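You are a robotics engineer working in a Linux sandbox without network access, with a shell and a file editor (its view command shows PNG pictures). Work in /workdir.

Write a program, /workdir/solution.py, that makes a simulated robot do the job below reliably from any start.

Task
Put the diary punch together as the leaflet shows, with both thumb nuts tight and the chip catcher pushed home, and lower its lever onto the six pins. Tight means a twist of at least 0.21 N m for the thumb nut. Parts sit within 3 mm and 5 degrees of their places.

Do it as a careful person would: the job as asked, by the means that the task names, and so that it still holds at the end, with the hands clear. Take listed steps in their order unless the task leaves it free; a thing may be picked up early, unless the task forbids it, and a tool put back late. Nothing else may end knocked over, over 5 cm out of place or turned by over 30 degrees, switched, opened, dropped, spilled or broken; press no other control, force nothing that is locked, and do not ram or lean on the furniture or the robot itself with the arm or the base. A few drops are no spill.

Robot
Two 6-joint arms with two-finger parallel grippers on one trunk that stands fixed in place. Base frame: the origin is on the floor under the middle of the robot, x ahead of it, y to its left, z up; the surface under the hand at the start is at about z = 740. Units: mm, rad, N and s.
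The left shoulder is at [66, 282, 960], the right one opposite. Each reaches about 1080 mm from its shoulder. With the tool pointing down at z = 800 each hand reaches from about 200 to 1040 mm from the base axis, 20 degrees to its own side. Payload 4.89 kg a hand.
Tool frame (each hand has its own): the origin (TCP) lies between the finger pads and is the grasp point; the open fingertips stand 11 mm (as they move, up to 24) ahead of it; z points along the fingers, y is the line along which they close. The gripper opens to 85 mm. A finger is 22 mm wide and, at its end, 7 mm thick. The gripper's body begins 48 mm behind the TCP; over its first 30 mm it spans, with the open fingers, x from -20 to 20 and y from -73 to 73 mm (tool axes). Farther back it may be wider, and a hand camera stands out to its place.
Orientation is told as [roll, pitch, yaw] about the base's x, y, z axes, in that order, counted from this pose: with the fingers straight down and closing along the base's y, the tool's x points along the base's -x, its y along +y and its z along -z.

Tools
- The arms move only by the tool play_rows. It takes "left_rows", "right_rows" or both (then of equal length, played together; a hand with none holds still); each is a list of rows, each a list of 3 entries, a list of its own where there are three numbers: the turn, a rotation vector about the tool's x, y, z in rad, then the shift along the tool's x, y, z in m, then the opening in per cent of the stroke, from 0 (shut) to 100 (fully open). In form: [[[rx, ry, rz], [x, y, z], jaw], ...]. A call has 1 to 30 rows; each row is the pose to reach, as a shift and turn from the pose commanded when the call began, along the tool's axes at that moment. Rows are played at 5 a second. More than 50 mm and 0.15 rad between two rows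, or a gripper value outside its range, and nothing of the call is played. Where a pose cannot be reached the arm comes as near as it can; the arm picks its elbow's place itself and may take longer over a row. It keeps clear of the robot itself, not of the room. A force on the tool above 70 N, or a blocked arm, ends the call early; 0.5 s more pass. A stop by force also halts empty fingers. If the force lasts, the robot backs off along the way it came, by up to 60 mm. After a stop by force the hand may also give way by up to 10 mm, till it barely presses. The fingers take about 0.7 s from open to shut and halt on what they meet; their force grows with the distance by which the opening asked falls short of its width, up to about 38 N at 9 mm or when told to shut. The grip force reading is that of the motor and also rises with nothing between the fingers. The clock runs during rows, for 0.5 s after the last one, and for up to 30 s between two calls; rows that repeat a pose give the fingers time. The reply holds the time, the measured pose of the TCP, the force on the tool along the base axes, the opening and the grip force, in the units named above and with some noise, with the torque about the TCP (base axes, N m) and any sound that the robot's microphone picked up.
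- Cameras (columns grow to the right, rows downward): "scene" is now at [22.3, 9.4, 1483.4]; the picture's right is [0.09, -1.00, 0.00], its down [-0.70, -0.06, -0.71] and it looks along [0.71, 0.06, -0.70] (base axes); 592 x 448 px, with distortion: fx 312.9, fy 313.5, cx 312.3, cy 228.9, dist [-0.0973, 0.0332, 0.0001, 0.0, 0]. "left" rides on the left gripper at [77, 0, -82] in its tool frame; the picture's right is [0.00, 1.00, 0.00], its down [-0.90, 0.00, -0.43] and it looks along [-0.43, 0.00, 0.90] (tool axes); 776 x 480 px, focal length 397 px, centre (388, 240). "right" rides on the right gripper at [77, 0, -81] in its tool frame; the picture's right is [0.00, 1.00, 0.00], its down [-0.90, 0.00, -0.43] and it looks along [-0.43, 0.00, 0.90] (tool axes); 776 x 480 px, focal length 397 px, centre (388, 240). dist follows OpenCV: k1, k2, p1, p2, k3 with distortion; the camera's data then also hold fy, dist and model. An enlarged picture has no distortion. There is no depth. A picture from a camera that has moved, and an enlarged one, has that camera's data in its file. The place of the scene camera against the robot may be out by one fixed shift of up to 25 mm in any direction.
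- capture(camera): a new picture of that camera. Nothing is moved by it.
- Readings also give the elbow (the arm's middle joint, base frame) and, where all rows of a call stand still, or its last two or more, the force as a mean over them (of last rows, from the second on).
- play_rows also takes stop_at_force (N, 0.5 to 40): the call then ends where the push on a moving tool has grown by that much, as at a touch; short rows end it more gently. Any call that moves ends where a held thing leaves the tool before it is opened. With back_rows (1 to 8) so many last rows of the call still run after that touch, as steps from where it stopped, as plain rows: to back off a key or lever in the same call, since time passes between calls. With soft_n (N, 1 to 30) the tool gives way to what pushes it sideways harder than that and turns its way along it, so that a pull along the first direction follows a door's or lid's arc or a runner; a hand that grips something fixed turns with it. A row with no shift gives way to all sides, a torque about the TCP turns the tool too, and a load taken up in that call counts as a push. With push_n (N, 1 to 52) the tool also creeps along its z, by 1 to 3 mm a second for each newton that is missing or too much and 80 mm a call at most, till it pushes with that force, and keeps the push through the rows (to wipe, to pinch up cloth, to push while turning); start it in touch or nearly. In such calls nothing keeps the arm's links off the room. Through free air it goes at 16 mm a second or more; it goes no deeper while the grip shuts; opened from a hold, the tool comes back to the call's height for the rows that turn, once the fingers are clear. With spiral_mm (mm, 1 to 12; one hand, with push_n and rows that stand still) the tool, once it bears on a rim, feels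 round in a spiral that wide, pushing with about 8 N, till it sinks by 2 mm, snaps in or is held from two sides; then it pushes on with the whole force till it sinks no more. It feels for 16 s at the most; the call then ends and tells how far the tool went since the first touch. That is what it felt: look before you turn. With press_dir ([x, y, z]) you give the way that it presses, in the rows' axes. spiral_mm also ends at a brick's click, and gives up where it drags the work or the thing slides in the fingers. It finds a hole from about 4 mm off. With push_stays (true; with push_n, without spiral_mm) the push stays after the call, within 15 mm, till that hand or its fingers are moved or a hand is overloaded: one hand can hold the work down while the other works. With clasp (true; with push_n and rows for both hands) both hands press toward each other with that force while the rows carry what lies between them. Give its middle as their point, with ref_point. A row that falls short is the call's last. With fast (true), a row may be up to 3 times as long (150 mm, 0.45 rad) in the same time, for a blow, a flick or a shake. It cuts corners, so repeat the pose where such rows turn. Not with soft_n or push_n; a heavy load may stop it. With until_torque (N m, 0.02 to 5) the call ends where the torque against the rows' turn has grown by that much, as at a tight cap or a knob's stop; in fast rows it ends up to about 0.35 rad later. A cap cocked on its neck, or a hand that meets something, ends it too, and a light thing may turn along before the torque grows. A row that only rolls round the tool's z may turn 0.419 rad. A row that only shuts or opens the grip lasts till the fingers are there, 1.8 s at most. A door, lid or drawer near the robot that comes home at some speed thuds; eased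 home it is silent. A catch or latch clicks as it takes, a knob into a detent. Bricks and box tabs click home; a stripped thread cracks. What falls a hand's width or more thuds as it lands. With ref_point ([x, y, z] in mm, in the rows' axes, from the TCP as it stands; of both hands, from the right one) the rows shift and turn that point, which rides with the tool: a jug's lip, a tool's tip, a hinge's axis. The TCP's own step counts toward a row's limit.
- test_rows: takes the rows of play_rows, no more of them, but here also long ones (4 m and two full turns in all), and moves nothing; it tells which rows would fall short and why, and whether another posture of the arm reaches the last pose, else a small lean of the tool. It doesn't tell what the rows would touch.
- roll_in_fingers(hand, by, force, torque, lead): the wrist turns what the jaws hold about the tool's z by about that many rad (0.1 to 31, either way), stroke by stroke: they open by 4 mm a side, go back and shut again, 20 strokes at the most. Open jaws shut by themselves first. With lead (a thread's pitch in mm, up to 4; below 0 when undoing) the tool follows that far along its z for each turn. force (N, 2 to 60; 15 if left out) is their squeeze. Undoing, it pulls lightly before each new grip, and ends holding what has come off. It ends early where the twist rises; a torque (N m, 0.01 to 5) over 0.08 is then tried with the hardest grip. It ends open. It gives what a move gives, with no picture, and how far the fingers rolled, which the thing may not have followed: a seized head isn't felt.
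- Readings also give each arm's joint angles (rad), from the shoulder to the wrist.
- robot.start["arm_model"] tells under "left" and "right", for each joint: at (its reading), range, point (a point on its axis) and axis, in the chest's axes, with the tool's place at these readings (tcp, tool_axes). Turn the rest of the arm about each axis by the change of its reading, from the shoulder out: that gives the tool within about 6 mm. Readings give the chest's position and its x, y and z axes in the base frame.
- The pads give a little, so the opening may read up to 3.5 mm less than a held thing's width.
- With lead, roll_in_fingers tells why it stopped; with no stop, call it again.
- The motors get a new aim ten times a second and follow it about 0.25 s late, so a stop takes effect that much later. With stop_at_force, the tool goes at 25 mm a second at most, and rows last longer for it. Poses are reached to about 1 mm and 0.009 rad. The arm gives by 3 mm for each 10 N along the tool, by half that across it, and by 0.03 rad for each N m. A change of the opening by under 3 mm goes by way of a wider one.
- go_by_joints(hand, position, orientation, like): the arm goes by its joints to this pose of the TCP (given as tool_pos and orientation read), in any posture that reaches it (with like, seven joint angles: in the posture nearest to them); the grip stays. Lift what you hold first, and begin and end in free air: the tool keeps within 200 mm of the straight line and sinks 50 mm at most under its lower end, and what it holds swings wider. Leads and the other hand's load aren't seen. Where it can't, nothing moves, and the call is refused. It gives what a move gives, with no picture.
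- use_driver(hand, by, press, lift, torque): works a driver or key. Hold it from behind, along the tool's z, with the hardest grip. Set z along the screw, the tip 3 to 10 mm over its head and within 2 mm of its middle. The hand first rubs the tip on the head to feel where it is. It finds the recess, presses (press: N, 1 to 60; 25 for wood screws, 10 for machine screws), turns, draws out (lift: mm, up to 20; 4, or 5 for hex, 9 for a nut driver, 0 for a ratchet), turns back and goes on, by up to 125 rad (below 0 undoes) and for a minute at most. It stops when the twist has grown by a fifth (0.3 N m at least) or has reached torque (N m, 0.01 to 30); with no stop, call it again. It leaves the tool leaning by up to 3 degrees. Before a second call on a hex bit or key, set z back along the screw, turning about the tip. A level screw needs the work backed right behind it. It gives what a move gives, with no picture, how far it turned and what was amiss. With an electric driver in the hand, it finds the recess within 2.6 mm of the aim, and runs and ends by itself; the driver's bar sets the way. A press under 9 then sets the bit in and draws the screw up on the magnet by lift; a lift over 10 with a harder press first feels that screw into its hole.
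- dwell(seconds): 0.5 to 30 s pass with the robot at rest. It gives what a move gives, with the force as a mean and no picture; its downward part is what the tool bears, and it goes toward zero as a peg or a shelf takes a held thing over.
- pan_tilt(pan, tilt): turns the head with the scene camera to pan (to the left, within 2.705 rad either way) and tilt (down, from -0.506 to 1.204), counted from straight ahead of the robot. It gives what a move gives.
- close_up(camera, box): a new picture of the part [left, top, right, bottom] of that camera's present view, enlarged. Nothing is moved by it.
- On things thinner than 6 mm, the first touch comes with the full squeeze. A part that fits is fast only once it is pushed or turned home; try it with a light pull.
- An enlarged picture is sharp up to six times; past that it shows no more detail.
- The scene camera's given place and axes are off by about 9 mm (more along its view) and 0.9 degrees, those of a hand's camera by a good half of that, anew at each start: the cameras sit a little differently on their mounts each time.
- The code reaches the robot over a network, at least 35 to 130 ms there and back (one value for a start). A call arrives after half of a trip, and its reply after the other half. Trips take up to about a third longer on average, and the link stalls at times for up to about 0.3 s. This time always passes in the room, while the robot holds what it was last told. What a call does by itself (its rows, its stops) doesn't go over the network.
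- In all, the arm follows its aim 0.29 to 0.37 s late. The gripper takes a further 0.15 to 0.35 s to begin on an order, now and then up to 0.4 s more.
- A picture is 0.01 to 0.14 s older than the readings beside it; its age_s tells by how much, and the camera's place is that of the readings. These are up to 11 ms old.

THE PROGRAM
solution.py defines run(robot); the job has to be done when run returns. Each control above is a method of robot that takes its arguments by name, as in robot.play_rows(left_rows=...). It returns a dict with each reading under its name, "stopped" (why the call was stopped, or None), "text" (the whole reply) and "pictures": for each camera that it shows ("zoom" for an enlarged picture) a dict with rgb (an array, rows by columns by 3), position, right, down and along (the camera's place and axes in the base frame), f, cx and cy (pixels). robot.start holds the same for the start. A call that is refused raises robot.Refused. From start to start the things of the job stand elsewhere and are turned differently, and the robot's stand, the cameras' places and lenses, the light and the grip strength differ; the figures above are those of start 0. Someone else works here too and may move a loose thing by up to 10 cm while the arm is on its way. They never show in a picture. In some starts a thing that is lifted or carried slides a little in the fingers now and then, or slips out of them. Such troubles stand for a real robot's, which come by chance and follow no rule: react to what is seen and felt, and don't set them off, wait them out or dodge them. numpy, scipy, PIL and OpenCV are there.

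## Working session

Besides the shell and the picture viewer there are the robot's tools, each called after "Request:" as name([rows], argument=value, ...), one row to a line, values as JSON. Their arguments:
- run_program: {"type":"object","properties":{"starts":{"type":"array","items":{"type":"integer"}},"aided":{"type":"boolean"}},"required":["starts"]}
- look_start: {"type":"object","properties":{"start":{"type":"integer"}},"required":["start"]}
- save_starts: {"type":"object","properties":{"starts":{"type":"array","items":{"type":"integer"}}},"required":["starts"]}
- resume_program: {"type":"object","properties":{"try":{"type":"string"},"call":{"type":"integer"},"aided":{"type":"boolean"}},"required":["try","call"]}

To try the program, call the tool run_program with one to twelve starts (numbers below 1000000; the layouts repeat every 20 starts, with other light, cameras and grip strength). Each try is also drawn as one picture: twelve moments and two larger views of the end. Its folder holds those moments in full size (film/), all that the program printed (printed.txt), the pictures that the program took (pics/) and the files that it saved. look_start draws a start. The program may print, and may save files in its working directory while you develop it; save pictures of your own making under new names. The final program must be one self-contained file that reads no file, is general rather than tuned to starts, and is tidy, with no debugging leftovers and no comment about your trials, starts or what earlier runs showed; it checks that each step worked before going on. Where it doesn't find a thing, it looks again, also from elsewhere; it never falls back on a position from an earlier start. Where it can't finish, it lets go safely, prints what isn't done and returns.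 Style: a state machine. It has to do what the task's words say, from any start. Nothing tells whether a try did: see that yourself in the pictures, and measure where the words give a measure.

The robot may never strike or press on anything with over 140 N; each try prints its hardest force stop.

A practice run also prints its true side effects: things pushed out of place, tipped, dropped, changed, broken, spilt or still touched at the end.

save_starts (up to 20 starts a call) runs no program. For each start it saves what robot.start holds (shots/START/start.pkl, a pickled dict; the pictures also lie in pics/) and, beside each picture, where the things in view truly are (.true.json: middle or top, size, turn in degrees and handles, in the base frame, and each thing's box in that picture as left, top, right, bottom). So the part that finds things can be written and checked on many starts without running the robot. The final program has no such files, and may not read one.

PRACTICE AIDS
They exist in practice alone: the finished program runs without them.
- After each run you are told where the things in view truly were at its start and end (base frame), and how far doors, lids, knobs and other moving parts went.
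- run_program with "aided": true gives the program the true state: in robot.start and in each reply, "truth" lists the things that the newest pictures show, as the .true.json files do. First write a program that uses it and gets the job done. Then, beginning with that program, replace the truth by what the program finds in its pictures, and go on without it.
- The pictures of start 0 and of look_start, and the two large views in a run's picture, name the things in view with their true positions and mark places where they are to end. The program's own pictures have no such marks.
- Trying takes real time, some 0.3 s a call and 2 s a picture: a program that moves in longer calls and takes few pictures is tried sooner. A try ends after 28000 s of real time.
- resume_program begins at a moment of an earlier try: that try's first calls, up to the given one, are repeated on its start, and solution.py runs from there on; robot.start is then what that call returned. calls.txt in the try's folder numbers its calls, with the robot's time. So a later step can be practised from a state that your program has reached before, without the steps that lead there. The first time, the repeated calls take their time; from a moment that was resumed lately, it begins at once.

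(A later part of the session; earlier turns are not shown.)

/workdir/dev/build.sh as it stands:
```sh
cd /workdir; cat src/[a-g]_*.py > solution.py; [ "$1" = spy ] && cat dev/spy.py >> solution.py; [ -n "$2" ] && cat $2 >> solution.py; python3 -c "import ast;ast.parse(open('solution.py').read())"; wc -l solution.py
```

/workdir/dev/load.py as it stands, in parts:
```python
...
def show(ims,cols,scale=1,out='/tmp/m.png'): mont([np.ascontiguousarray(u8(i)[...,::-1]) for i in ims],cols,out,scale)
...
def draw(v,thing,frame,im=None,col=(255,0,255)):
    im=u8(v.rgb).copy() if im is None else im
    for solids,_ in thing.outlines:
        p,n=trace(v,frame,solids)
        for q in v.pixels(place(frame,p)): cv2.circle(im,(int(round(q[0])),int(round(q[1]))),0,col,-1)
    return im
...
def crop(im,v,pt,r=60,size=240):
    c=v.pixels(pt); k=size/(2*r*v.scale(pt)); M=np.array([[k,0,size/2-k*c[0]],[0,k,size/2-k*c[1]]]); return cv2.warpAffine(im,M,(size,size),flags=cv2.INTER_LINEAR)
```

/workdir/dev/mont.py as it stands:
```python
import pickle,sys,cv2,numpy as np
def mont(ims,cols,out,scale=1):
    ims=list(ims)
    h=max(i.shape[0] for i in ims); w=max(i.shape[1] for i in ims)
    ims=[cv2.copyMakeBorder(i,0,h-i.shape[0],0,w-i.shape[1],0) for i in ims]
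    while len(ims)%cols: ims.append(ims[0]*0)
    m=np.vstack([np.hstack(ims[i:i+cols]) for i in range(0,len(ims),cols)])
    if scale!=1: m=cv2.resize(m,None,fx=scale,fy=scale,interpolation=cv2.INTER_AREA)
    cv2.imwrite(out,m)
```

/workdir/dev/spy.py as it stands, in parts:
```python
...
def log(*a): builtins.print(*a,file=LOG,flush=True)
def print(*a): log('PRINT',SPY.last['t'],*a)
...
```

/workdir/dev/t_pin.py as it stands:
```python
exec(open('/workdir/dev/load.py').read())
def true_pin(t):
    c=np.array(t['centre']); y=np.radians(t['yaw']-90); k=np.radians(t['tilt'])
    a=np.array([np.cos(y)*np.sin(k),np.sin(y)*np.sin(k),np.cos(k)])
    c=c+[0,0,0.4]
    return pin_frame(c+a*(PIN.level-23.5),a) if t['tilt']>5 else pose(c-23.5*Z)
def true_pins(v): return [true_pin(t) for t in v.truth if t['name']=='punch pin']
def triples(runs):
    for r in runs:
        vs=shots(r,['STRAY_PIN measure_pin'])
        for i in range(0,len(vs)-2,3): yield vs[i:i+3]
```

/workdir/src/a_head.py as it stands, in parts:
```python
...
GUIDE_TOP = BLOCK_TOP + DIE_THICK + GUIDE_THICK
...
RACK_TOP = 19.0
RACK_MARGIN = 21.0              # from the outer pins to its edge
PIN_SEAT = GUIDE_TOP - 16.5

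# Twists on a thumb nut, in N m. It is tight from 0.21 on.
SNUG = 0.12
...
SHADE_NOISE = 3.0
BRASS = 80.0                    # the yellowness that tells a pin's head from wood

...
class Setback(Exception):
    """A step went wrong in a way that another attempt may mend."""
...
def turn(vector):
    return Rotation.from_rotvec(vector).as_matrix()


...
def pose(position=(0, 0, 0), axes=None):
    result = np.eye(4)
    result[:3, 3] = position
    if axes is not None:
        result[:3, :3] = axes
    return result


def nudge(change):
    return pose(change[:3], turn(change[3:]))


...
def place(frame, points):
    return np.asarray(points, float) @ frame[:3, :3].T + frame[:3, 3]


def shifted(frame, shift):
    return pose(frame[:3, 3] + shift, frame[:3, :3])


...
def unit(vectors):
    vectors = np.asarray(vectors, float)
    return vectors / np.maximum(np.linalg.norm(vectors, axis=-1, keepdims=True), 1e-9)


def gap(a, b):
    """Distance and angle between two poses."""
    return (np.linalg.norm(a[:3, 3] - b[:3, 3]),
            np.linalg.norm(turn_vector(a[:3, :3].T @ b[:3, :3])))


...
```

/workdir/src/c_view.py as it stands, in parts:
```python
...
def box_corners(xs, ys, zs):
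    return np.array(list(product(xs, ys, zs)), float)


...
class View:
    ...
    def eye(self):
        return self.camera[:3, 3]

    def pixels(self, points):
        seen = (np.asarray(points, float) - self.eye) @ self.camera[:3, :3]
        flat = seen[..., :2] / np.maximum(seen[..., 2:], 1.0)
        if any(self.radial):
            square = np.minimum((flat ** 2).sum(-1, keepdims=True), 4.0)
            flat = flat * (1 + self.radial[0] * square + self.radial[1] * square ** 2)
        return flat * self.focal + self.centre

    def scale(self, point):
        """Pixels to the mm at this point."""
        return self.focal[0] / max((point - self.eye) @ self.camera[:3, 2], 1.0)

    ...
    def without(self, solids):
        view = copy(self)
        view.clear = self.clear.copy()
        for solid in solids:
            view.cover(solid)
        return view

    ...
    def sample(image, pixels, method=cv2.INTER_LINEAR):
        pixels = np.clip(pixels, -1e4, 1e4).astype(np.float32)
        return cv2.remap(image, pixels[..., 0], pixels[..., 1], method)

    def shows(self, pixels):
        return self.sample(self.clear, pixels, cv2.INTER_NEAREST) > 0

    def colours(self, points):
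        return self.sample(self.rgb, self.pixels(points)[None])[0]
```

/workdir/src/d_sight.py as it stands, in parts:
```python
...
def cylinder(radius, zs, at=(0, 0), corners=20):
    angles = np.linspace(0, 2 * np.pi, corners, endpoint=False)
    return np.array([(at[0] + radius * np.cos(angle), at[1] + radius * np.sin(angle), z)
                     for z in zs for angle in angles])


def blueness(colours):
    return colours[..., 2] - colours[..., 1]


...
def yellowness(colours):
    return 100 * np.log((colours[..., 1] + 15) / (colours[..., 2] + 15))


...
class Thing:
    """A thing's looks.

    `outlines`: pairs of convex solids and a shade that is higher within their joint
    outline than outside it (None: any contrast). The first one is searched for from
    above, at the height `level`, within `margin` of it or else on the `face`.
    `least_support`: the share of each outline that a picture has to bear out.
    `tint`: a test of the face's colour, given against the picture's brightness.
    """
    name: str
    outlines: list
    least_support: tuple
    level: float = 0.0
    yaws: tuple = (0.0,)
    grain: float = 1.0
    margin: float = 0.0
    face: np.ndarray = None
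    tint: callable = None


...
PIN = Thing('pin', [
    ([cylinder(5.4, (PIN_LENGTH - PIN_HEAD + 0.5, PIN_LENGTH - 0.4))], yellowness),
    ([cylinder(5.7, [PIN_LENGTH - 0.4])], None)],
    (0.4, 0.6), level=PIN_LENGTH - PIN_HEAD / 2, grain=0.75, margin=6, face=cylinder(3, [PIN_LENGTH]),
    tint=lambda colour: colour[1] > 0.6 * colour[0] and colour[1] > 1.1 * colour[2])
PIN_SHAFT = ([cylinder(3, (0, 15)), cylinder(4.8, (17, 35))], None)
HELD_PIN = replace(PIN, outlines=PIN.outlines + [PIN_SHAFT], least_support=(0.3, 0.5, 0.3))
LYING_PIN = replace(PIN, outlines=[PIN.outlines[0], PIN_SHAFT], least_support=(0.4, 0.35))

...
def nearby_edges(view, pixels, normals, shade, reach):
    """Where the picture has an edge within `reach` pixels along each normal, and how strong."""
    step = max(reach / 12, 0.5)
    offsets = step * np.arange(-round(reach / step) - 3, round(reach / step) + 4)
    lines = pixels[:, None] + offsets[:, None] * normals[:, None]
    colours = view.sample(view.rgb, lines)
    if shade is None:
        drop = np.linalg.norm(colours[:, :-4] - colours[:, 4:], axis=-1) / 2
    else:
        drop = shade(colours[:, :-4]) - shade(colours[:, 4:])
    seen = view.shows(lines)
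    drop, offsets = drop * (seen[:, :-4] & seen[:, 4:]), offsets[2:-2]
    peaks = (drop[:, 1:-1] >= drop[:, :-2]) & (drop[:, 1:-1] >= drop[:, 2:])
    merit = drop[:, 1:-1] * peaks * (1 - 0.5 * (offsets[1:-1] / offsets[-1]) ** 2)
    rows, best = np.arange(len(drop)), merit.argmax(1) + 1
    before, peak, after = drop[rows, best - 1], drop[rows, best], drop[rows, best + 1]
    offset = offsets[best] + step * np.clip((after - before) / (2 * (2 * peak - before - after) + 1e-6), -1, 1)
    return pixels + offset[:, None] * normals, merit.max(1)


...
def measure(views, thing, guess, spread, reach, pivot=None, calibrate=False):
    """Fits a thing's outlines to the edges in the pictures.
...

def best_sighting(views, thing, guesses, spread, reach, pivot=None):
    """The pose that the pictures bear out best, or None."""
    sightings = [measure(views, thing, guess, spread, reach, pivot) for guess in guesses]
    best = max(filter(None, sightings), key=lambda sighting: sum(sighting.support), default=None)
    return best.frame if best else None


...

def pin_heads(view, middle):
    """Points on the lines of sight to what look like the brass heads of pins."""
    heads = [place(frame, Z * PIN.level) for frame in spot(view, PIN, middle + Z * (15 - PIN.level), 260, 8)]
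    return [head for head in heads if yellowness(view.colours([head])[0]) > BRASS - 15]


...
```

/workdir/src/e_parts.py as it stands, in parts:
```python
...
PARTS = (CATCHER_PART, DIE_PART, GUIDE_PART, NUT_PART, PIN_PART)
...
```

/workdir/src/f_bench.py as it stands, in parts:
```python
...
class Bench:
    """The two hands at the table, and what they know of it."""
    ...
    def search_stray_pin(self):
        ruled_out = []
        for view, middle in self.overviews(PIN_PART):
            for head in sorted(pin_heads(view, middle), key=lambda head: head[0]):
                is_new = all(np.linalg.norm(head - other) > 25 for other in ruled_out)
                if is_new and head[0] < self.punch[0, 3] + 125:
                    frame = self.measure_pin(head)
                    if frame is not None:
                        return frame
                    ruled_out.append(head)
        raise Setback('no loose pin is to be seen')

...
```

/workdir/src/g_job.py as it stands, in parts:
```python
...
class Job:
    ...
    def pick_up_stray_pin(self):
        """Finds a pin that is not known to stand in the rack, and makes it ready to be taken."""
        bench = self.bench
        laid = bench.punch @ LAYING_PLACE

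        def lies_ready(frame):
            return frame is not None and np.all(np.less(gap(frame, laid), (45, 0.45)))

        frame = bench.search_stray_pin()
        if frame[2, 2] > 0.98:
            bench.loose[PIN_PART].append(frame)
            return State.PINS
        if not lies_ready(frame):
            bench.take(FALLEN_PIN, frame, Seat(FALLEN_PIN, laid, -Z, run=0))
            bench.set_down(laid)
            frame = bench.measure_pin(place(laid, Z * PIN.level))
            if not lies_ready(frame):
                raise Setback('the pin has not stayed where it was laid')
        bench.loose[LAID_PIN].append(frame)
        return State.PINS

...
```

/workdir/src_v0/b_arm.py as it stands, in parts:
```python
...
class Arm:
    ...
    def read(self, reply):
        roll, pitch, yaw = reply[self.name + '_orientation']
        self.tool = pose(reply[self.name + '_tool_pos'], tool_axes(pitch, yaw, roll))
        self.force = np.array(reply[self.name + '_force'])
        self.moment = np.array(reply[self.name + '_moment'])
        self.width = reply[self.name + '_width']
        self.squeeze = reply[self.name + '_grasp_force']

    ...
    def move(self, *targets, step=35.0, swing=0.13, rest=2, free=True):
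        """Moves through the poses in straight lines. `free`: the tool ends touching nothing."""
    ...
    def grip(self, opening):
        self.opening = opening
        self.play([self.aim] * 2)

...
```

View /tmp/m.png

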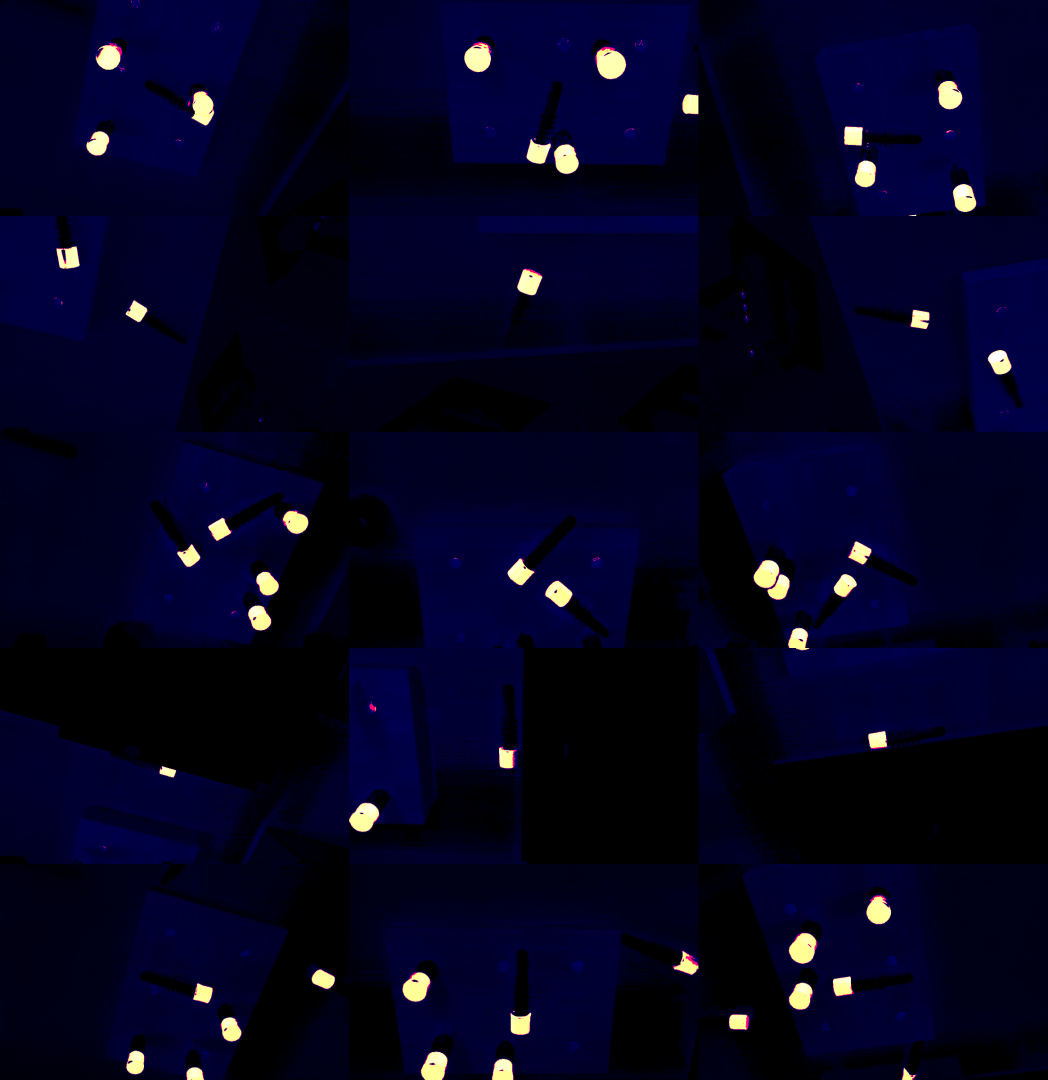

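```bash
cd /workdir; python3 - <<'EOF'
import re
p='src/d_sight.py'; s=open(p).read()
i=s.index('def pin_heads('); 
s=s[:i]+'''def brass_in(view):
    brass = ndimage.binary_closing(yellowness(view.rgb) > BRASS, iterations=2)
    return brass & (view.clear > 0)


def pin_heads(view, level):
    """Where the lines of sight to what look like the heads of pins meet this level."""
    blobs = cv2.connectedComponentsWithStats(brass_in(view).astype(np.uint8))
    heads = []
    for area, pixel in zip(blobs[2][1:, cv2.CC_STAT_AREA], blobs[3][1:]):
        ray = view.camera[:3, :3] @ (*((pixel - view.centre) / view.focal), 1)
        head = view.eye + ray * (level - view.eye[2]) / ray[2]
        if ray[2] < 0 and 30 < area / view.scale(head) ** 2 < 600:
            heads.append(head)
    return heads


def pin_frame(head, axis):
    """The pose of a pin that is not upright, with its y downward."""
    down = unit(axis * axis[2] - Z)
    return pose(head - PIN.level * axis, np.array([np.cross(down, axis), down, axis]).T)


def pin_pose(views, near):
    """The pose of a pin with its head over about this point of the table, however it lies, or None."""
    steps = np.arange(-40, 41, 1.5)
    points = near + box_corners(steps, steps, steps + 40).reshape(len(steps), -1, 3)
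    votes = sum(view.sample(brass_in(view).astype(np.float32), view.pixels(points)) for view in views)
    votes = ndimage.gaussian_filter(votes.reshape((len(steps),) * 3) ** 3, 2.5)
    head = points.reshape(-1, 3)[votes.argmax()]
    guesses = [pin_frame(head, turn(Z * yaw) @ turn(-Y * rise) @ X)
               for rise, yaws in ((0, 30), (-0.35, 24), (0.35, 24), (0.7, 18), (1.1, 10), (1.56, 1))
               for yaw in np.linspace(0, 2 * np.pi, yaws, endpoint=False)]
    frame = best_sighting(views, LYING_PIN, guesses, (2, 2, 3, 0.1, 0.1, 0.1), 4, pose(head))
    if frame is None:
        return None
    head = place(frame, Z * PIN.level)
    if frame[2, 2] < UPRIGHT:
        return pin_frame(head, frame[:3, 2])
    return best_sighting(views, PIN, [pose(head - Z * PIN.level)], (2, 2, 2, 0, 0, 0), 3)
'''
s=s.replace("LYING_PIN = replace(PIN, outlines=[PIN.outlines[0], PIN_SHAFT], least_support=(0.4, 0.35))",
"LYING_PIN = replace(PIN, outlines=[PIN.outlines[0], (PIN_SHAFT[0] + PIN.outlines[0][0], None)],\n                    least_support=(0.4, 0.4))")
s=s.replace("\n\n\n\ndef best_s","\n\n\ndef best_s")
open(p,'w').write(s)
p='src/a_head.py'; s=open(p).read()
s=s.replace("BRASS = 80.0 ","BRASS = 55.0 ").replace("PIN_SEAT = GUIDE_TOP - 16.5\n","PIN_SEAT = GUIDE_TOP - 16.5\nUPRIGHT = 0.96                  # the least cosine of a standing pin's lean\n")
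open(p,'w').write(s)
EOF
cat >> dev/t_pin.py <<'EOF'
def flip(F): return pin_frame(place(F,6*Z),-F[:3,2])
def real_pins(vs):
    out=[]
    for F in true_pins(vs[1]):
        if F[2,2]<0.9:
            F=max([F,flip(F)],key=lambda G:sum(yellowness(v.colours([place(G,41*Z)])[0]) for v in vs))
        out.append(F)
    return out
def check(vs,F):
    t0=time.time(); near=place(F,41*Z)+np.random.normal(0,5,3); near[2]=740
    others=[place(G,cylinder(6.5,(35,48))) for G in real_pins(vs) if gap(F,G)[0]>3 and 14<np.linalg.norm((place(G,41*Z)-near)[:2])<60 and min(np.linalg.norm(v.pixels(place(G,41*Z))-v.pixels(place(F,41*Z)))/v.scale(near) for v in vs)>16]
    vs=[v.without(others) for v in vs]
    G=pin_pose(vs,near)
    if G is None: return '%s %s None'%(vs[0].run,place(F,23.5*Z))
    s=measure(vs,LYING_PIN,G,(.1,.1,.1,0,0,0),1)
    return '%s %s %s head err %s axis err %s sup %s %.1fs'%(vs[0].run,place(F,23.5*Z).round(),F[2,2].round(2),place(G,41*Z)-place(F,41*Z),G[:3,2]-F[:3,2],np.round(s.support,2),time.time()-t0)
def cases(runs):
    for vs in triples(runs):
        for F in real_pins(vs):
            if all(v.shows(v.pixels(place(F,[0*Z,50*Z]))[None]).all() for v in vs): yield vs,F
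EOF
cat > /tmp/a.py <<'EOF'
exec(open('/workdir/dev/t_pin.py').read())
from multiprocessing import Pool
C=list(cases(['022_start%d'%i for i in range(6)]))
def f(i): return check(*C[i])
cv2.setNumThreads(1)
for r in Pool(os.cpu_count()).map(f,range(len(C))): print(r)
EOF
nproc; OMP_NUM_THREADS=1 OPENBLAS_NUM_THREADS=1 python3 /tmp/a.py
```

```text
2
022_start0 [810. -97. 763.] 1.0 head err [-0.43 -0.64  0.1 ] axis err [0. 0. 0.] sup [0.86 0.63] 9.9s
022_start0 [848. -74. 746.] -0.03 head err [-0.94 -0.57  0.07] axis err [-0.06  0.    0.08] sup [0.85 0.6 ] 7.3s
022_start0 [ 808. -154.  782.] 1.0 head err [-0.13  0.1   0.44] axis err [0. 0. 0.] sup [0.72 0.67] 7.9s
022_start0 [ 810. -210.  768.] 1.0 head err [-0.18 -0.71  0.17] axis err [0. 0. 0.] sup [0.81 0.57] 8.6s
022_start0 [ 861. -169.  769.] 1.0 head err [ 0.85  0.5  -0.85] axis err [0. 0. 0.] sup [0.84 0.58] 8.2s
022_start0 [ 851. -178.  765.] -0.03 head err [-6.19 13.43 21.26] axis err [-0.97  0.22  1.03] sup [0.84 0.58] 8.7s
022_start2 [ 810. -130.  768.] 1.0 head err [ -2.89 -17.3   13.24] axis err [0. 0. 0.] sup [0.72 0.6 ] 7.8s
022_start2 [ 807. -147.  782.] 1.0 head err [ 0.11 -0.3  -0.77] axis err [0. 0. 0.] sup [0.73 0.6 ] 8.7s
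022_start2 [ 810. -210.  768.] 1.0 head err [-0.06 -1.02 -0.59] axis err [0. 0. 0.] sup [0.74 0.58] 8.6s
022_start2 [ 858. -162.  765.] -0.03 head err [-1.92 -1.48 -0.99] axis err [-0.12 -0.05  0.07] sup [0.83 0.67] 8.2s
022_start2 [ 926. -214.  746.] -0.03 head err [-0.07  1.57 -0.86] axis err [0.02 0.07 0.07] sup [0.92 0.65] 8.1s
022_start3 [777. -57. 746.] 0.03 head err [ 0.75 -0.04 -1.97] axis err [-0.01 -0.11 -0.01] sup [0.57 0.46] 7.8s
022_start3 [ 799. -161.  764.] 0.02 head err [ 0.82 -0.73 -0.84] axis err [-0.03 -0.03  0.07] sup [0.85 0.6 ] 10.7s
022_start3 [ 839. -139.  765.] 0.03 head err [ 0.36 -0.69 -1.64] axis err [ 0.02 -0.02  0.  ] sup [0.98 0.63] 8.3s
022_start3 [ 839. -139.  765.] 0.03 head err [ 0.06 -0.26 -2.32] axis err [ 0.02 -0.02 -0.  ] sup [0.9  0.66] 8.3s
022_start3 [ 860. -130.  768.] 1.0 head err [ 0.25 -0.3  -0.6 ] axis err [0. 0. 0.] sup [0.92 0.58] 8.0s
022_start3 [ 860. -170.  768.] 1.0 head err [-0.12 -0.54 -0.66] axis err [0. 0. 0.] sup [0.83 0.55] 8.6s
022_start4 [823. -58. 746.] 0.03 head err [ 0.41 -1.08 -0.07] axis err [-0.    0.04 -0.01] sup [0.66 0.38] 9.5s
022_start5 [807. -84. 746.] -0.03 head err [-2.32  1.82  1.49] axis err [-0.2   0.05  0.27] sup [0.71 0.5 ] 8.8s
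022_start5 [ 823. -161.  765.] -0.03 head err [0.74 0.2  0.56] axis err [-0.01 -0.    0.15] sup [0.77 0.52] 7.3s
022_start5 [ 810. -210.  768.] 1.0 head err [-0.05 -0.39  1.1 ] axis err [0. 0. 0.] sup [0.84 0.53] 7.5s
022_start5 [ 940. -139.  746.] 0.03 head err [-0.06  0.03 -0.12] axis err [-0.  0. -0.] sup [0.91 0.64] 9.6s
```

```bash
cd /workdir; ls shots | tr '\n' ' '; ls runs/021_start20 runs/021_start20/film | head -30; cat > /tmp/a.py <<'EOF'
exec(open('/workdir/dev/load.py').read())
ims=[]
for s in list(range(20)):
    f=glob.glob('/workdir/shots/%d/pics/*scene.png'%s)
    if f: ims.append(np.array(Image.open(f[0]).convert('RGB'))[60:300,120:500])
for s in range(20,32):
    f=glob.glob('/workdir/runs/021_start%d/pics/*scene.png'%s)
    if f: ims.append(np.array(Image.open(f[0]).convert('RGB'))[60:300,120:500])
print(len(ims)); show(ims,8,0.45)
EOF
python3 /tmp/a.py
```

```text
0 1 10 11 12 13 14 15 16 17 18 19 2 3 4 5 6 7 8 9 runs/021_start20:
calls.txt
film
film.png
log.txt
meta.pkl
pics
printed.txt
solution.py

runs/021_start20/film:
00_0s.png
01_38s.png
02_72s.png
03_113s.png
04_142s.png
05_197s.png
06_248s.png
07_344s.png
08_427s.png
09_588s.png
10_688s.png
11_771s.png
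32
```

View /tmp/m.png

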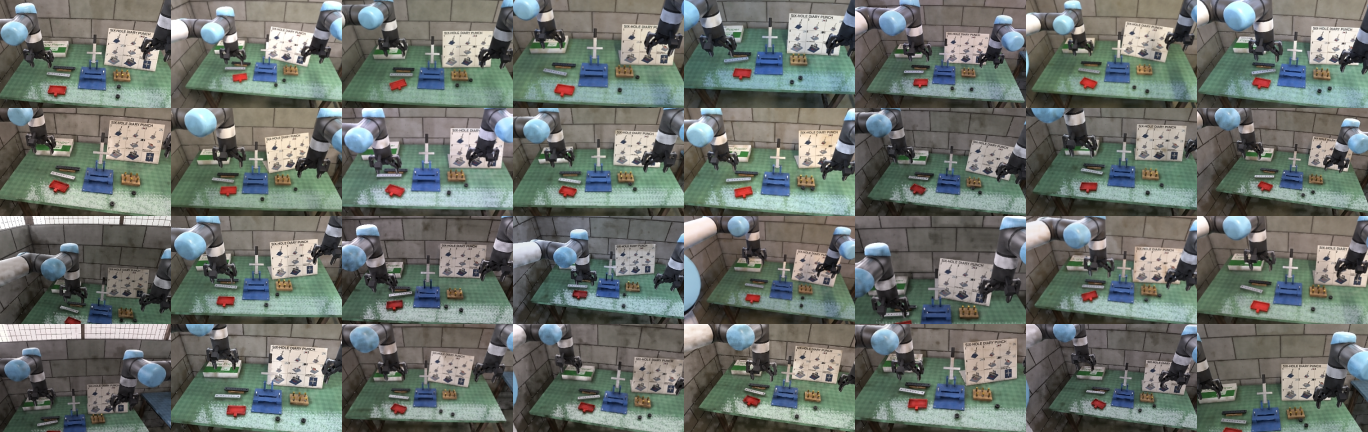

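```bash
cd /workdir; python3 - <<'EOF'
p='src/d_sight.py'; s=open(p).read()
s=s.replace('''    if shade is None:
        drop = np.linalg.norm(colours[:, :-4] - colours[:, 4:], axis=-1) / 2
    else:
        drop = shade(colours[:, :-4]) - shade(colours[:, 4:])
''','''    drop = shade(colours[:, :-4]) - shade(colours[:, 4:])
    if drop.ndim > 2:
        drop = np.linalg.norm(drop, axis=-1)
''')
s=s.replace("], None)","], any_colour)").replace(", None)],",", any_colour)],")
s=s.replace('''def blueness(colours):''','''def any_colour(colours):
    return colours / 2


def any_hue(colours):
    return 100 * np.diff(np.log(colours + 15))


def blueness(colours):''')
s=s.replace('''    outline than outside it (None: any contrast). The first one is searched for from
    above, at the height `level`, within `margin` of it or else on the `face`.''','''    outline than outside it, or just differs if it is a vector. The first one is searched
    for from above, at the height `level`, within `margin` of it or else on the `face`.''')
s=s.replace("(PIN_SHAFT[0] + PIN.outlines[0][0], any_colour)","(PIN_SHAFT[0] + PIN.outlines[0][0], any_hue)")
open(p,'w').write(s)
EOF
grep -n "any_\|None)" src/d_sight.py
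sed -i 's/def flip(F): return pin_frame(place(F,6\*Z),-F\[:3,2\])/def flip(F): return pin_frame(place(F,6*Z)+[0,0,35*F[2,2]],F[:3,2]*(-1,-1,1))/' dev/t_pin.py
cat > /tmp/a.py <<'EOF'
exec(open('/workdir/dev/t_pin.py').read())
from multiprocessing import Pool
C=[c for c in cases(['022_start%d'%i for i in range(6)]) if c[1][2,2]<.9 or 'all' in sys.argv]
def f(i): return check(*C[i])
cv2.setNumThreads(1)
for r in Pool(os.cpu_count()).map(f,range(len(C))): print(r)
EOF
OMP_NUM_THREADS=1 OPENBLAS_NUM_THREADS=1 python3 /tmp/a.py
```

```text
16:def any_colour(colours):
20:def any_hue(colours):
73:    return Thing(name, [(holes, darkness), ([top], any_colour)], (0.3, 0.6), level=thickness,
101:    ([cylinder(5.7, [PIN_LENGTH - 0.4])], any_colour)],
104:PIN_SHAFT = ([cylinder(3, (0, 15)), cylinder(4.8, (17, 35))], any_colour)
106:LYING_PIN = replace(PIN, outlines=[PIN.outlines[0], (PIN_SHAFT[0] + PIN.outlines[0][0], any_hue)],
273:    return Sighting(thing, frame_at(state), support, nudge((state * spread)[6:]) if calibrate else None)
276:def best_sighting(views, thing, guesses, spread, reach, pivot=None):
279:    best = max(filter(None, sightings), key=lambda sighting: sum(sighting.support), default=None)
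022_start0 [848. -74. 746.] 0.03 head err [-0.98 -0.57 -1.1 ] axis err [-0.06  0.    0.02] sup [0.85 0.64] 6.9s
022_start0 [ 851. -178.  765.] 0.03 head err [-6.19 13.43 20.04] axis err [-0.97  0.22  0.97] sup [0.87 0.57] 7.6s
022_start2 [ 858. -162.  765.] 0.03 head err [-1.88 -1.39 -2.24] axis err [-0.12 -0.05 -0.01] sup [0.86 0.65] 7.1s
022_start2 [ 926. -214.  746.] 0.03 head err [-0.07  1.48 -1.92] axis err [ 0.02  0.06 -0.  ] sup [0.92 0.69] 7.2s
022_start3 [777. -57. 746.] 0.03 head err [ 0.5  -0.05 -1.76] axis err [-0.   -0.03  0.01] sup [0.67 0.6 ] 7.4s
022_start3 [ 799. -161.  764.] 0.02 head err [ 0.74 -0.6  -0.83] axis err [-0.01 -0.01 -0.01] sup [0.84 0.64] 7.4s
022_start3 [ 839. -139.  765.] 0.03 head err [ 0.44 -0.6  -1.68] axis err [ 0.02 -0.02 -0.  ] sup [0.98 0.74] 7.4s
022_start3 [ 839. -139.  765.] 0.03 head err [ 0.06 -0.22 -2.13] axis err [ 0.02 -0.02  0.01] sup [0.9  0.71] 7.3s
022_start4 [823. -58. 746.] 0.03 head err [ 0.42 -0.89 -0.37] axis err [-0.   -0.04  0.02] sup [0.77 0.54] 7.9s
022_start5 [807. -84. 746.] 0.03 head err [-2.18  1.89 -0.36] axis err [-0.16  0.06  0.12] sup [0.8  0.53] 7.5s
022_start5 [ 823. -161.  765.] 0.03 head err [ 0.4   0.2  -0.53] axis err [-0.   -0.01 -0.  ] sup [0.71 0.57] 7.9s
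022_start5 [ 940. -139.  746.] 0.03 head err [-0.12 -0.08  0.11] axis err [-0.   -0.01  0.01] sup [0.9  0.69] 7.6s
```

```bash
cd /workdir; cat > /tmp/b.py <<'EOF'
exec(open('/workdir/dev/t_pin.py').read())
ims=[]
for vs,F in cases(['022_start2','022_start5']):
    c=place(F,23.5*Z)
    if min(np.linalg.norm(c[:2]-p) for p in([858,-162],[807,-84]))<3:
        n=place(F,41*Z); n[2]=740
        G=pin_pose(vs,n); print(place(G,41*Z),G[:3,2])
        for v in vs: ims.append(crop(draw(v,LYING_PIN,G),v,c,32,300))
show(ims,3,1)
EOF
python3 /tmp/b.py
```

```text
[ 863.79 -179.11  763.75] [ 0.32 -0.95  0.03]
[812.91 -67.17 746.54] [0.35 0.93 0.03]
```

View /tmp/m.png

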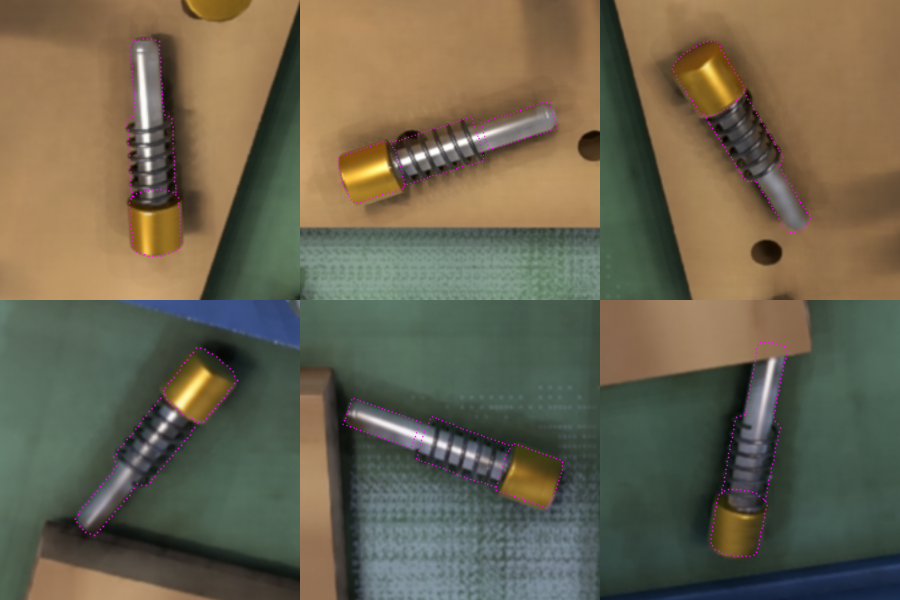

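```bash
cd /workdir; python3 - <<'EOF'
p='src/f_bench.py'; s=open(p).read()
s=s.replace("sorted(pin_heads(view, middle), key","sorted(pin_heads(view, middle[2] + RACK_TOP), key").replace("self.punch[0, 3] + 125","self.punch[0, 3] + 145")
open(p,'w').write(s)
p='src/g_job.py'; s=open(p).read()
s=s.replace("frame[2, 2] > 0.98","frame[2, 2] > UPRIGHT")
open(p,'w').write(s)
EOF
cat > dev/x_inject.py <<'EOF'

_carry=Bench.carry
DROPS={'pin':[1,0,1,0,0,1]}
def carry(b,frame):
    h=b.hold; todo=DROPS.get(h.part.thing.name)
    if todo and h.part in PARTS and todo.pop(0):
        a=h.arm; rng=np.random.default_rng(int(abs(a.mount[0,3])*1000)+SPY.n)
        a.move(shifted(a.aim,40*Z),step=15)
        a.move(shifted(a.aim,np.array([rng.uniform(-10,0),rng.uniform(0,20),rng.uniform(0,70)]))@nudge([0,0,0,*rng.normal(0,0.15,2),0]))
        b.hold=None; a.grip(40); a.opening=0; a.grip(0); log('   DROPPED')
        raise Setback('dropped on purpose')
    _carry(b,frame)
Bench.carry=carry
EOF
sh dev/build.sh spy dev/x_inject.py
cat > dev/sum.sh <<'EOF'
for d in "$@"; do echo "== $d"; grep -E "PRINT|CRASH|Error|SLIP|stop:|sound|measure_pin \[|twist_nut|^calls" $d/log.txt | grep -v "on purpose" | sed -E 's/\[\(\[.*//; s/Setback in //' | cut -c1-170; done
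EOF
```

```text
1524 solution.py
```

Request:
run_program(starts=[0,1,2], aided=true)

```text
start 0: the program ran to its end; ended at 655 s after 308 calls; force stops 0; side effects: none; picture: runs/023_start0/film.png
truly, at the start (base frame, mm): chip catcher middle [644.0, 289.0, 750.0], turned -89.0 degrees; die plate middle [890.0, 290.0, 756.0], turned -90.0 degrees; pin guide middle [807.0, 318.0, 750.0], turned -93.0 degrees; punch pin middle [810.0, -130.0, 768.0], turned -90.0 degrees; punch pin middle [810.0, -170.0, 768.0], turned -90.0 degrees; punch pin middle [810.0, -210.0, 768.0], turned -90.0 degrees; punch pin middle [860.0, -130.0, 768.0], turned -90.0 degrees; punch pin middle [860.0, -170.0, 768.0], turned -90.0 degrees; punch pin middle [860.0, -210.0, 768.0], turned -90.0 degrees; thumb nut middle [725.0, -141.0, 749.0], turned -58.0 degrees; thumb nut middle [635.0, -128.0, 749.0], turned -127.0 degrees
truly, at the end (base frame, mm): chip catcher middle [796.0, 50.0, 756.0], turned -90.0 degrees; die plate middle [815.0, 49.0, 780.0], turned -90.0 degrees; pin guide middle [815.0, 49.0, 795.0], turned -90.0 degrees; punch pin middle [810.0, -130.0, 768.0], turned -90.0 degrees; punch pin middle [810.0, -170.0, 768.0], turned -90.0 degrees; punch pin middle [810.0, -210.0, 768.0], turned -90.0 degrees; punch pin middle [860.0, -130.0, 768.0], turned -90.0 degrees; punch pin middle [860.0, -170.0, 768.0], turned -90.0 degrees; punch pin middle [860.0, -210.0, 768.0], turned -90.0 degrees; thumb nut middle [815.0, -28.0, 814.0], turned -87.0 degrees; thumb nut middle [601.0, -147.0, 753.0], turned -60.0 degrees
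truly, parts that move: diary punch lever turns from 0 (shut) to 125 (open) degrees: 125 at the start, 125 to 125 on the way, 125 at the end

start 1: the program ran to its end; ended at 1050 s after 500 calls; force stops 0; side effects: none; picture: runs/023_start1/film.png
truly, at the start (base frame, mm): chip catcher middle [699.0, 257.0, 750.0], turned -73.0 degrees; die plate middle [890.0, 290.0, 756.0], turned -90.0 degrees; pin guide middle [810.0, 327.0, 750.0], turned -85.0 degrees; punch pin middle [810.0, -130.0, 768.0], turned -90.0 degrees; punch pin middle [810.0, -170.0, 768.0], turned -90.0 degrees; punch pin middle [810.0, -210.0, 768.0], turned -90.0 degrees; punch pin middle [860.0, -130.0, 768.0], turned -90.0 degrees; punch pin middle [860.0, -170.0, 768.0], turned -90.0 degrees; punch pin middle [860.0, -210.0, 768.0], turned -90.0 degrees; thumb nut middle [654.0, -43.0, 749.0], turned -72.0 degrees; thumb nut middle [711.0, -109.0, 749.0], turned -125.0 degrees; diary punch lever middle [940.0, 50.0, 927.0], turned to 125.0 degrees (shut 0.0, open 125.0)
truly, at the end (base frame, mm): chip catcher middle [796.0, 49.0, 756.0], turned -90.0 degrees; die plate middle [815.0, 49.0, 780.0], turned -90.0 degrees; pin guide middle [816.0, 49.0, 795.0], turned -90.0 degrees; punch pin middle [849.0, -61.0, 745.0], turned -104.0 degrees; punch pin middle [643.0, -150.0, 745.0], turned 42.0 degrees; punch pin middle [815.0, 97.0, 812.0], turned -90.0 degrees; punch pin middle [874.0, -428.0, 746.0], turned -42.0 degrees; thumb nut middle [815.0, -28.0, 814.0], turned -96.0 degrees; thumb nut middle [815.0, 128.0, 814.0], turned -155.0 degrees
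truly, parts that move: diary punch lever turns from 0 (shut) to 125 (open) degrees: 125 at the start, 125 to 125 on the way, 125 at the end

start 2: the program ran to its end; ended at 4091 s after 1637 calls; force stops 0; side effects: none; picture: runs/023_start2/film.png
truly, at the start (base frame, mm): chip catcher middle [705.0, 292.0, 750.0], turned -61.0 degrees; die plate middle [890.0, 290.0, 756.0], turned -90.0 degrees; pin guide middle [817.0, 294.0, 750.0], turned -87.0 degrees; punch pin middle [810.0, -130.0, 768.0], turned -90.0 degrees; punch pin middle [810.0, -170.0, 768.0], turned -90.0 degrees; punch pin middle [810.0, -210.0, 768.0], turned -90.0 degrees; punch pin middle [860.0, -130.0, 768.0], turned -90.0 degrees; punch pin middle [860.0, -170.0, 768.0], turned -90.0 degrees; punch pin middle [860.0, -210.0, 768.0], turned -90.0 degrees; thumb nut middle [732.0, -145.0, 749.0], turned -80.0 degrees; thumb nut middle [791.0, -255.0, 749.0], turned -90.0 degrees; diary punch lever middle [940.0, 50.0, 927.0], turned to 125.0 degrees (shut 0.0, open 125.0)
truly, at the end (base frame, mm): chip catcher middle [796.0, 51.0, 756.0], turned -90.0 degrees; die plate middle [815.0, 50.0, 780.0], turned -90.0 degrees; pin guide middle [814.0, 49.0, 795.0], turned -90.0 degrees; punch pin middle [814.0, 40.0, 812.0], turned -90.0 degrees; punch pin middle [814.0, 2.0, 812.0], turned 47.0 degrees; punch pin middle [814.0, 59.0, 812.0], turned -82.0 degrees; punch pin middle [815.0, 97.0, 812.0], turned -91.0 degrees; punch pin middle [814.0, 78.0, 812.0], turned -83.0 degrees; punch pin middle [814.0, 21.0, 812.0], turned 153.0 degrees; thumb nut middle [815.0, -28.0, 814.0], turned -110.0 degrees; thumb nut middle [815.0, 128.0, 814.0], turned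 -161.0 degrees
truly, parts that move: diary punch lever turns from 0 (shut) to 125 (open) degrees: 125 at the start, -0 to 125 on the way, -0 at the end
```

```bash
cd /workdir; cp -r runs/023_start[012] data/; sh dev/sum.sh runs/023_start[012] | head -120
```

```text
== runs/023_start0
   SLIP ['carry', 'travel', 'move', 'play'] 73.8 [600.6, 288.6, 810.5] 17.8 -> 75.8 [601.6, 289.2, 908.7] 0.1 24
   stop: 75.8 stopped in row 8 (left hand): the held thing left the tool; the commanded pose is now the measured one
PRINT 75.8 "push the chip catcher home": the part slipped out of the fingers.
   344.2 twist_nut 0.53 38.4
   SLIP ['carry', 'travel', 'move', 'play'] 361.0 [628.8, -130.7, 810.7] 26.2 -> 363.0 [635.7, -120.4, 910.5] 0.0 22
   stop: 363.0 stopped in row 8 (right hand): the held thing left the tool; the commanded pose is now the measured one
PRINT 363.0 "set the thumb nuts on the studs": the part slipped out of the fingers.
PRINT 417.7 "set the thumb nuts on the studs": no loose thumb nut is to be seen.
PRINT 475.2 "set the thumb nuts on the studs": no loose thumb nut is to be seen.
PRINT 533.2 "set the thumb nuts on the studs": no loose thumb nut is to be seen.
PRINT 590.6 "set the thumb nuts on the studs": no loose thumb nut is to be seen.
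PRINT 648.4 "set the thumb nuts on the studs": no loose thumb nut is to be seen.
PRINT 654.8 Not done: set the thumb nuts on the studs; tighten the thumb nuts; put the pins in; look the punch over; lower the lever.
calls 308 cpu 48.315306731
== runs/023_start1
PRINT 72.2 "push the chip catcher home": the chip catcher is no longer where it was seen.
   354.3 twist_nut 0.39 20.0
   515.5 twist_nut 0.47 20.9
   681.5 measure_pin [ 826.7 -187.2  759.7] (array([ 813. , -173.8,  764.3]), [0.66, -0.75, 0.07]) 
   740.5 measure_pin [ 635.  -140.8  746.7] (array([ 646.6, -154.5,  745.3]), [-0.63, 0.78, 0.05]) 
PRINT 793.5 "put the pins in": the pin does not go in.
   851.2 measure_pin [829.5 -62.9 759.7] (array([849.2, -61. , 745.6]), [-0.97, 0.23, 0.03]) 
PRINT 865.6 "pick up a stray pin": the pin is no longer where it was seen.
   885.5 measure_pin [829.  -63.1 759.7] (array([849.2, -61.4, 745.8]), [-0.97, 0.22, 0.05]) 
PRINT 902.1 "pick up a stray pin": the pin is no longer where it was seen.
   922.2 measure_pin [829.  -62.9 759.7] (array([849.4, -61.1, 745.4]), [-0.97, 0.23, 0.02]) 
PRINT 936.6 "pick up a stray pin": the pin is no longer where it was seen.
   956.7 measure_pin [829.5 -62.9 759.7] (array([849.4, -61.2, 745.3]), [-0.97, 0.23, 0.03]) 
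PRINT 972.4 "pick up a stray pin": the pin is no longer where it was seen.
   992.5 measure_pin [829.1 -63.2 759.7] (array([849.4, -61. , 745.5]), [-0.97, 0.23, 0.03]) 
PRINT 1006.8 "pick up a stray pin": the pin is no longer where it was seen.
   1026.7 measure_pin [829.4 -63.2 759.7] (array([849.3, -61.2, 745.1]), [-0.97, 0.22, 0.05]) 
PRINT 1041.7 "pick up a stray pin": the pin is no longer where it was seen.
PRINT 1050.0 Not done: put the pins in; look the punch over; lower the lever.
calls 500 cpu 76.71563147
== runs/023_start2
   328.7 twist_nut 0.45 29.5
   502.9 twist_nut 0.55 29.4
   stop: 659.2 stopped in row 2 (right hand): it sank and bears again, or is held from two sides; the commanded pose is now t
   699.9 measure_pin [ 789.1 -174.   759.2] (array([ 805.9, -172.5,  763.5]), [-0.99, -0.12, 0.06]) 
   747.4 measure_pin [ 634.4 -139.7  746.2] (array([ 646.3, -153.2,  745.5]), [-0.64, 0.77, 0.04]) 
PRINT 800.6 "put the pins in": the pin does not go in.
   872.3 measure_pin [817.7 -98.8 759.2] (array([ 809.6, -112.4,  782.1]), [0.0, 0.0, 1.0]) 
   944.8 measure_pin [ 876.9 -199.4  759.2] (array([ 858.6, -188.9,  782. ]), [0.0, 0.0, 1.0]) 
   997.6 measure_pin [ 634.7 -140.8  759.2] (array([ 643.2, -150.8,  745.2]), [-0.63, 0.77, 0.05]) 
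PRINT 1045.6 "put the pins in": the pin does not go in.
   stop: 1060.8 stopped in row 2 (right hand): it sank and bears again, or is held from two sides; the commanded pose is now t
   1106.4 measure_pin [ 632.7 -137.5  759.2] (array([ 641. , -147. ,  744.9]), [-0.64, 0.77, 0.05]) 
   stop: 1173.3 stopped in row 2 (right hand): it sank and bears again, or is held from two sides; the commanded pose is now t
PRINT 1175.2 "put the pins in": the pin does not go in.
   1237.5 measure_pin [ 632.2 -135.4  759.2] (array([ 640.6, -144.8,  744.5]), [-0.64, 0.76, 0.04]) 
PRINT 1313.4 "put the pins in": the pin does not go in.
   stop: 1333.7 stopped in row 2 (right hand): it sank and bears again, or is held from two sides; the commanded pose is now t
   1379.7 measure_pin [ 630.7 -132.2  759.2] (array([ 638.7, -141.8,  745. ]), [-0.65, 0.76, 0.04]) 
PRINT 1453.9 "put the pins in": the pin does not go in.
   stop: 1468.9 stopped in row 2 (right hand): it sank and bears again, or is held from two sides; the commanded pose is now t
   1515.3 measure_pin [ 627.3 -128.9  759.2] (array([ 635.4, -138.4,  744.9]), [-0.65, 0.76, 0.04]) 
PRINT 1592.0 "put the pins in": the pin does not go in.
   1654.8 measure_pin [ 624.7 -125.4  759.2] (array([ 633.3, -135.1,  744.6]), [-0.65, 0.76, 0.05]) 
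PRINT 1731.1 "put the pins in": the pin does not go in.
   1789.5 measure_pin [ 622.4 -122.9  759.2] (array([ 631.2, -132.2,  744.2]), [-0.65, 0.76, 0.05]) 
   stop: 1862.2 stopped in row 2 (right hand): it sank and bears again, or is held from two sides; the commanded pose is now t
PRINT 1864.1 "put the pins in": the pin does not go in.
   1922.7 measure_pin [ 621.2 -120.3  759.2] (array([ 629.5, -129.2,  744.8]), [-0.66, 0.75, 0.04]) 
PRINT 2002.2 "put the pins in": the pin does not go in.
   2080.3 measure_pin [ 618.6 -118.5  759.2] (array([ 627.2, -127.1,  744.9]), [-0.69, 0.72, 0.06]) 
PRINT 2160.1 "put the pins in": the pin does not go in.
   2223.3 measure_pin [ 615.3 -116.6  759.2] (array([ 624. , -124.7,  744.8]), [-0.68, 0.73, 0.04]) 
PRINT 2303.7 "put the pins in": the pin does not go in.
   2366.4 measure_pin [ 612.  -114.   759.2] (array([ 621. , -122.2,  744.8]), [-0.68, 0.73, 0.04]) 
PRINT 2441.3 "put the pins in": the pin does not go in.
   2500.8 measure_pin [ 611.  -111.5  759.2] (array([ 619.5, -119.5,  744.6]), [-0.68, 0.73, 0.05]) 
PRINT 2576.0 "put the pins in": the pin does not go in.
   2638.9 measure_pin [ 608.8 -108.9  759.2] (array([ 616.9, -117.2,  745.4]), [-0.67, 0.74, 0.05]) 
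   2689.0 measure_pin [ 634.4 -139.7  746.2] (array([ 644.6, -151.8,  745. ]), [-0.63, 0.77, 0.05]) 
PRINT 2760.0 "put the pins in": the pin does not go in.
   2822.6 measure_pin [ 633.1 -139.2  759.2] (array([ 640.8, -148.7,  744.4]), [-0.62, 0.79, 0.05]) 
PRINT 2898.2 "put the pins in": the pin does not go in.
   2975.6 measure_pin [ 629.7 -136.2  759.2] (array([ 637.5, -146.4,  745. ]), [-0.62, 0.78, 0.05]) 
PRINT 3047.5 "put the pins in": the pin does not go in.
   3128.8 measure_pin [ 628.2 -134.1  759.2] (array([ 636. , -143.9,  744.5]), [-0.61, 0.79, 0.05]) 
PRINT 3199.4 "put the pins in": the pin does not go in.
   3262.2 measure_pin [ 626.9 -130.6  759.2] (array([ 634.1, -140.7,  745.1]), [-0.61, 0.79, 0.05]) 
PRINT 3336.4 "put the pins in": the pin does not go in.
   3414.6 measure_pin [ 625.2 -128.1  759.2] (array([ 632.3, -137.6,  745.2]), [-0.62, 0.79, 0.05]) 
PRINT 3489.5 "put the pins in": the pin does not go in.
   3568.3 measure_pin [ 623.4 -125.3  759.2] (array([ 630.1, -134.8,  745.1]), [-0.6, 0.8, 0.05]) 
   stop: 3638.8 stopped in row 2 (right hand): it sank and bears again, or is held from two sides; the commanded pose is now t
PRINT 3640.7 "put the pins in": the pin does not go in.
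   3704.3 measure_pin [ 621.6 -122.   759.2] (array([ 629. , -131.9,  745. ]), [-0.61, 0.79, 0.05]) 
PRINT 3781.1 "put the pins in": the pin does not go in.
   3840.2 measure_pin [ 619.9 -120.2  759.2] (array([ 627. , -129.6,  744.6]), [-0.6, 0.8, 0.05]) 
   stop: 3909.6 stopped in row 2 (right hand): it sank and bears again, or is held from two sides; the commanded pose is now t
PRINT 3911.5 "put the pins in": the pin does not go in.
   3973.7 measure_pin [ 617.5 -118.6  759.2] (array([ 624.7, -128. ,  744.5]), [-0.61, 0.79, 0.05]) 
PRINT 4091.4 The punch is together and its lever is down.
calls 1637 cpu 281.566975624
```

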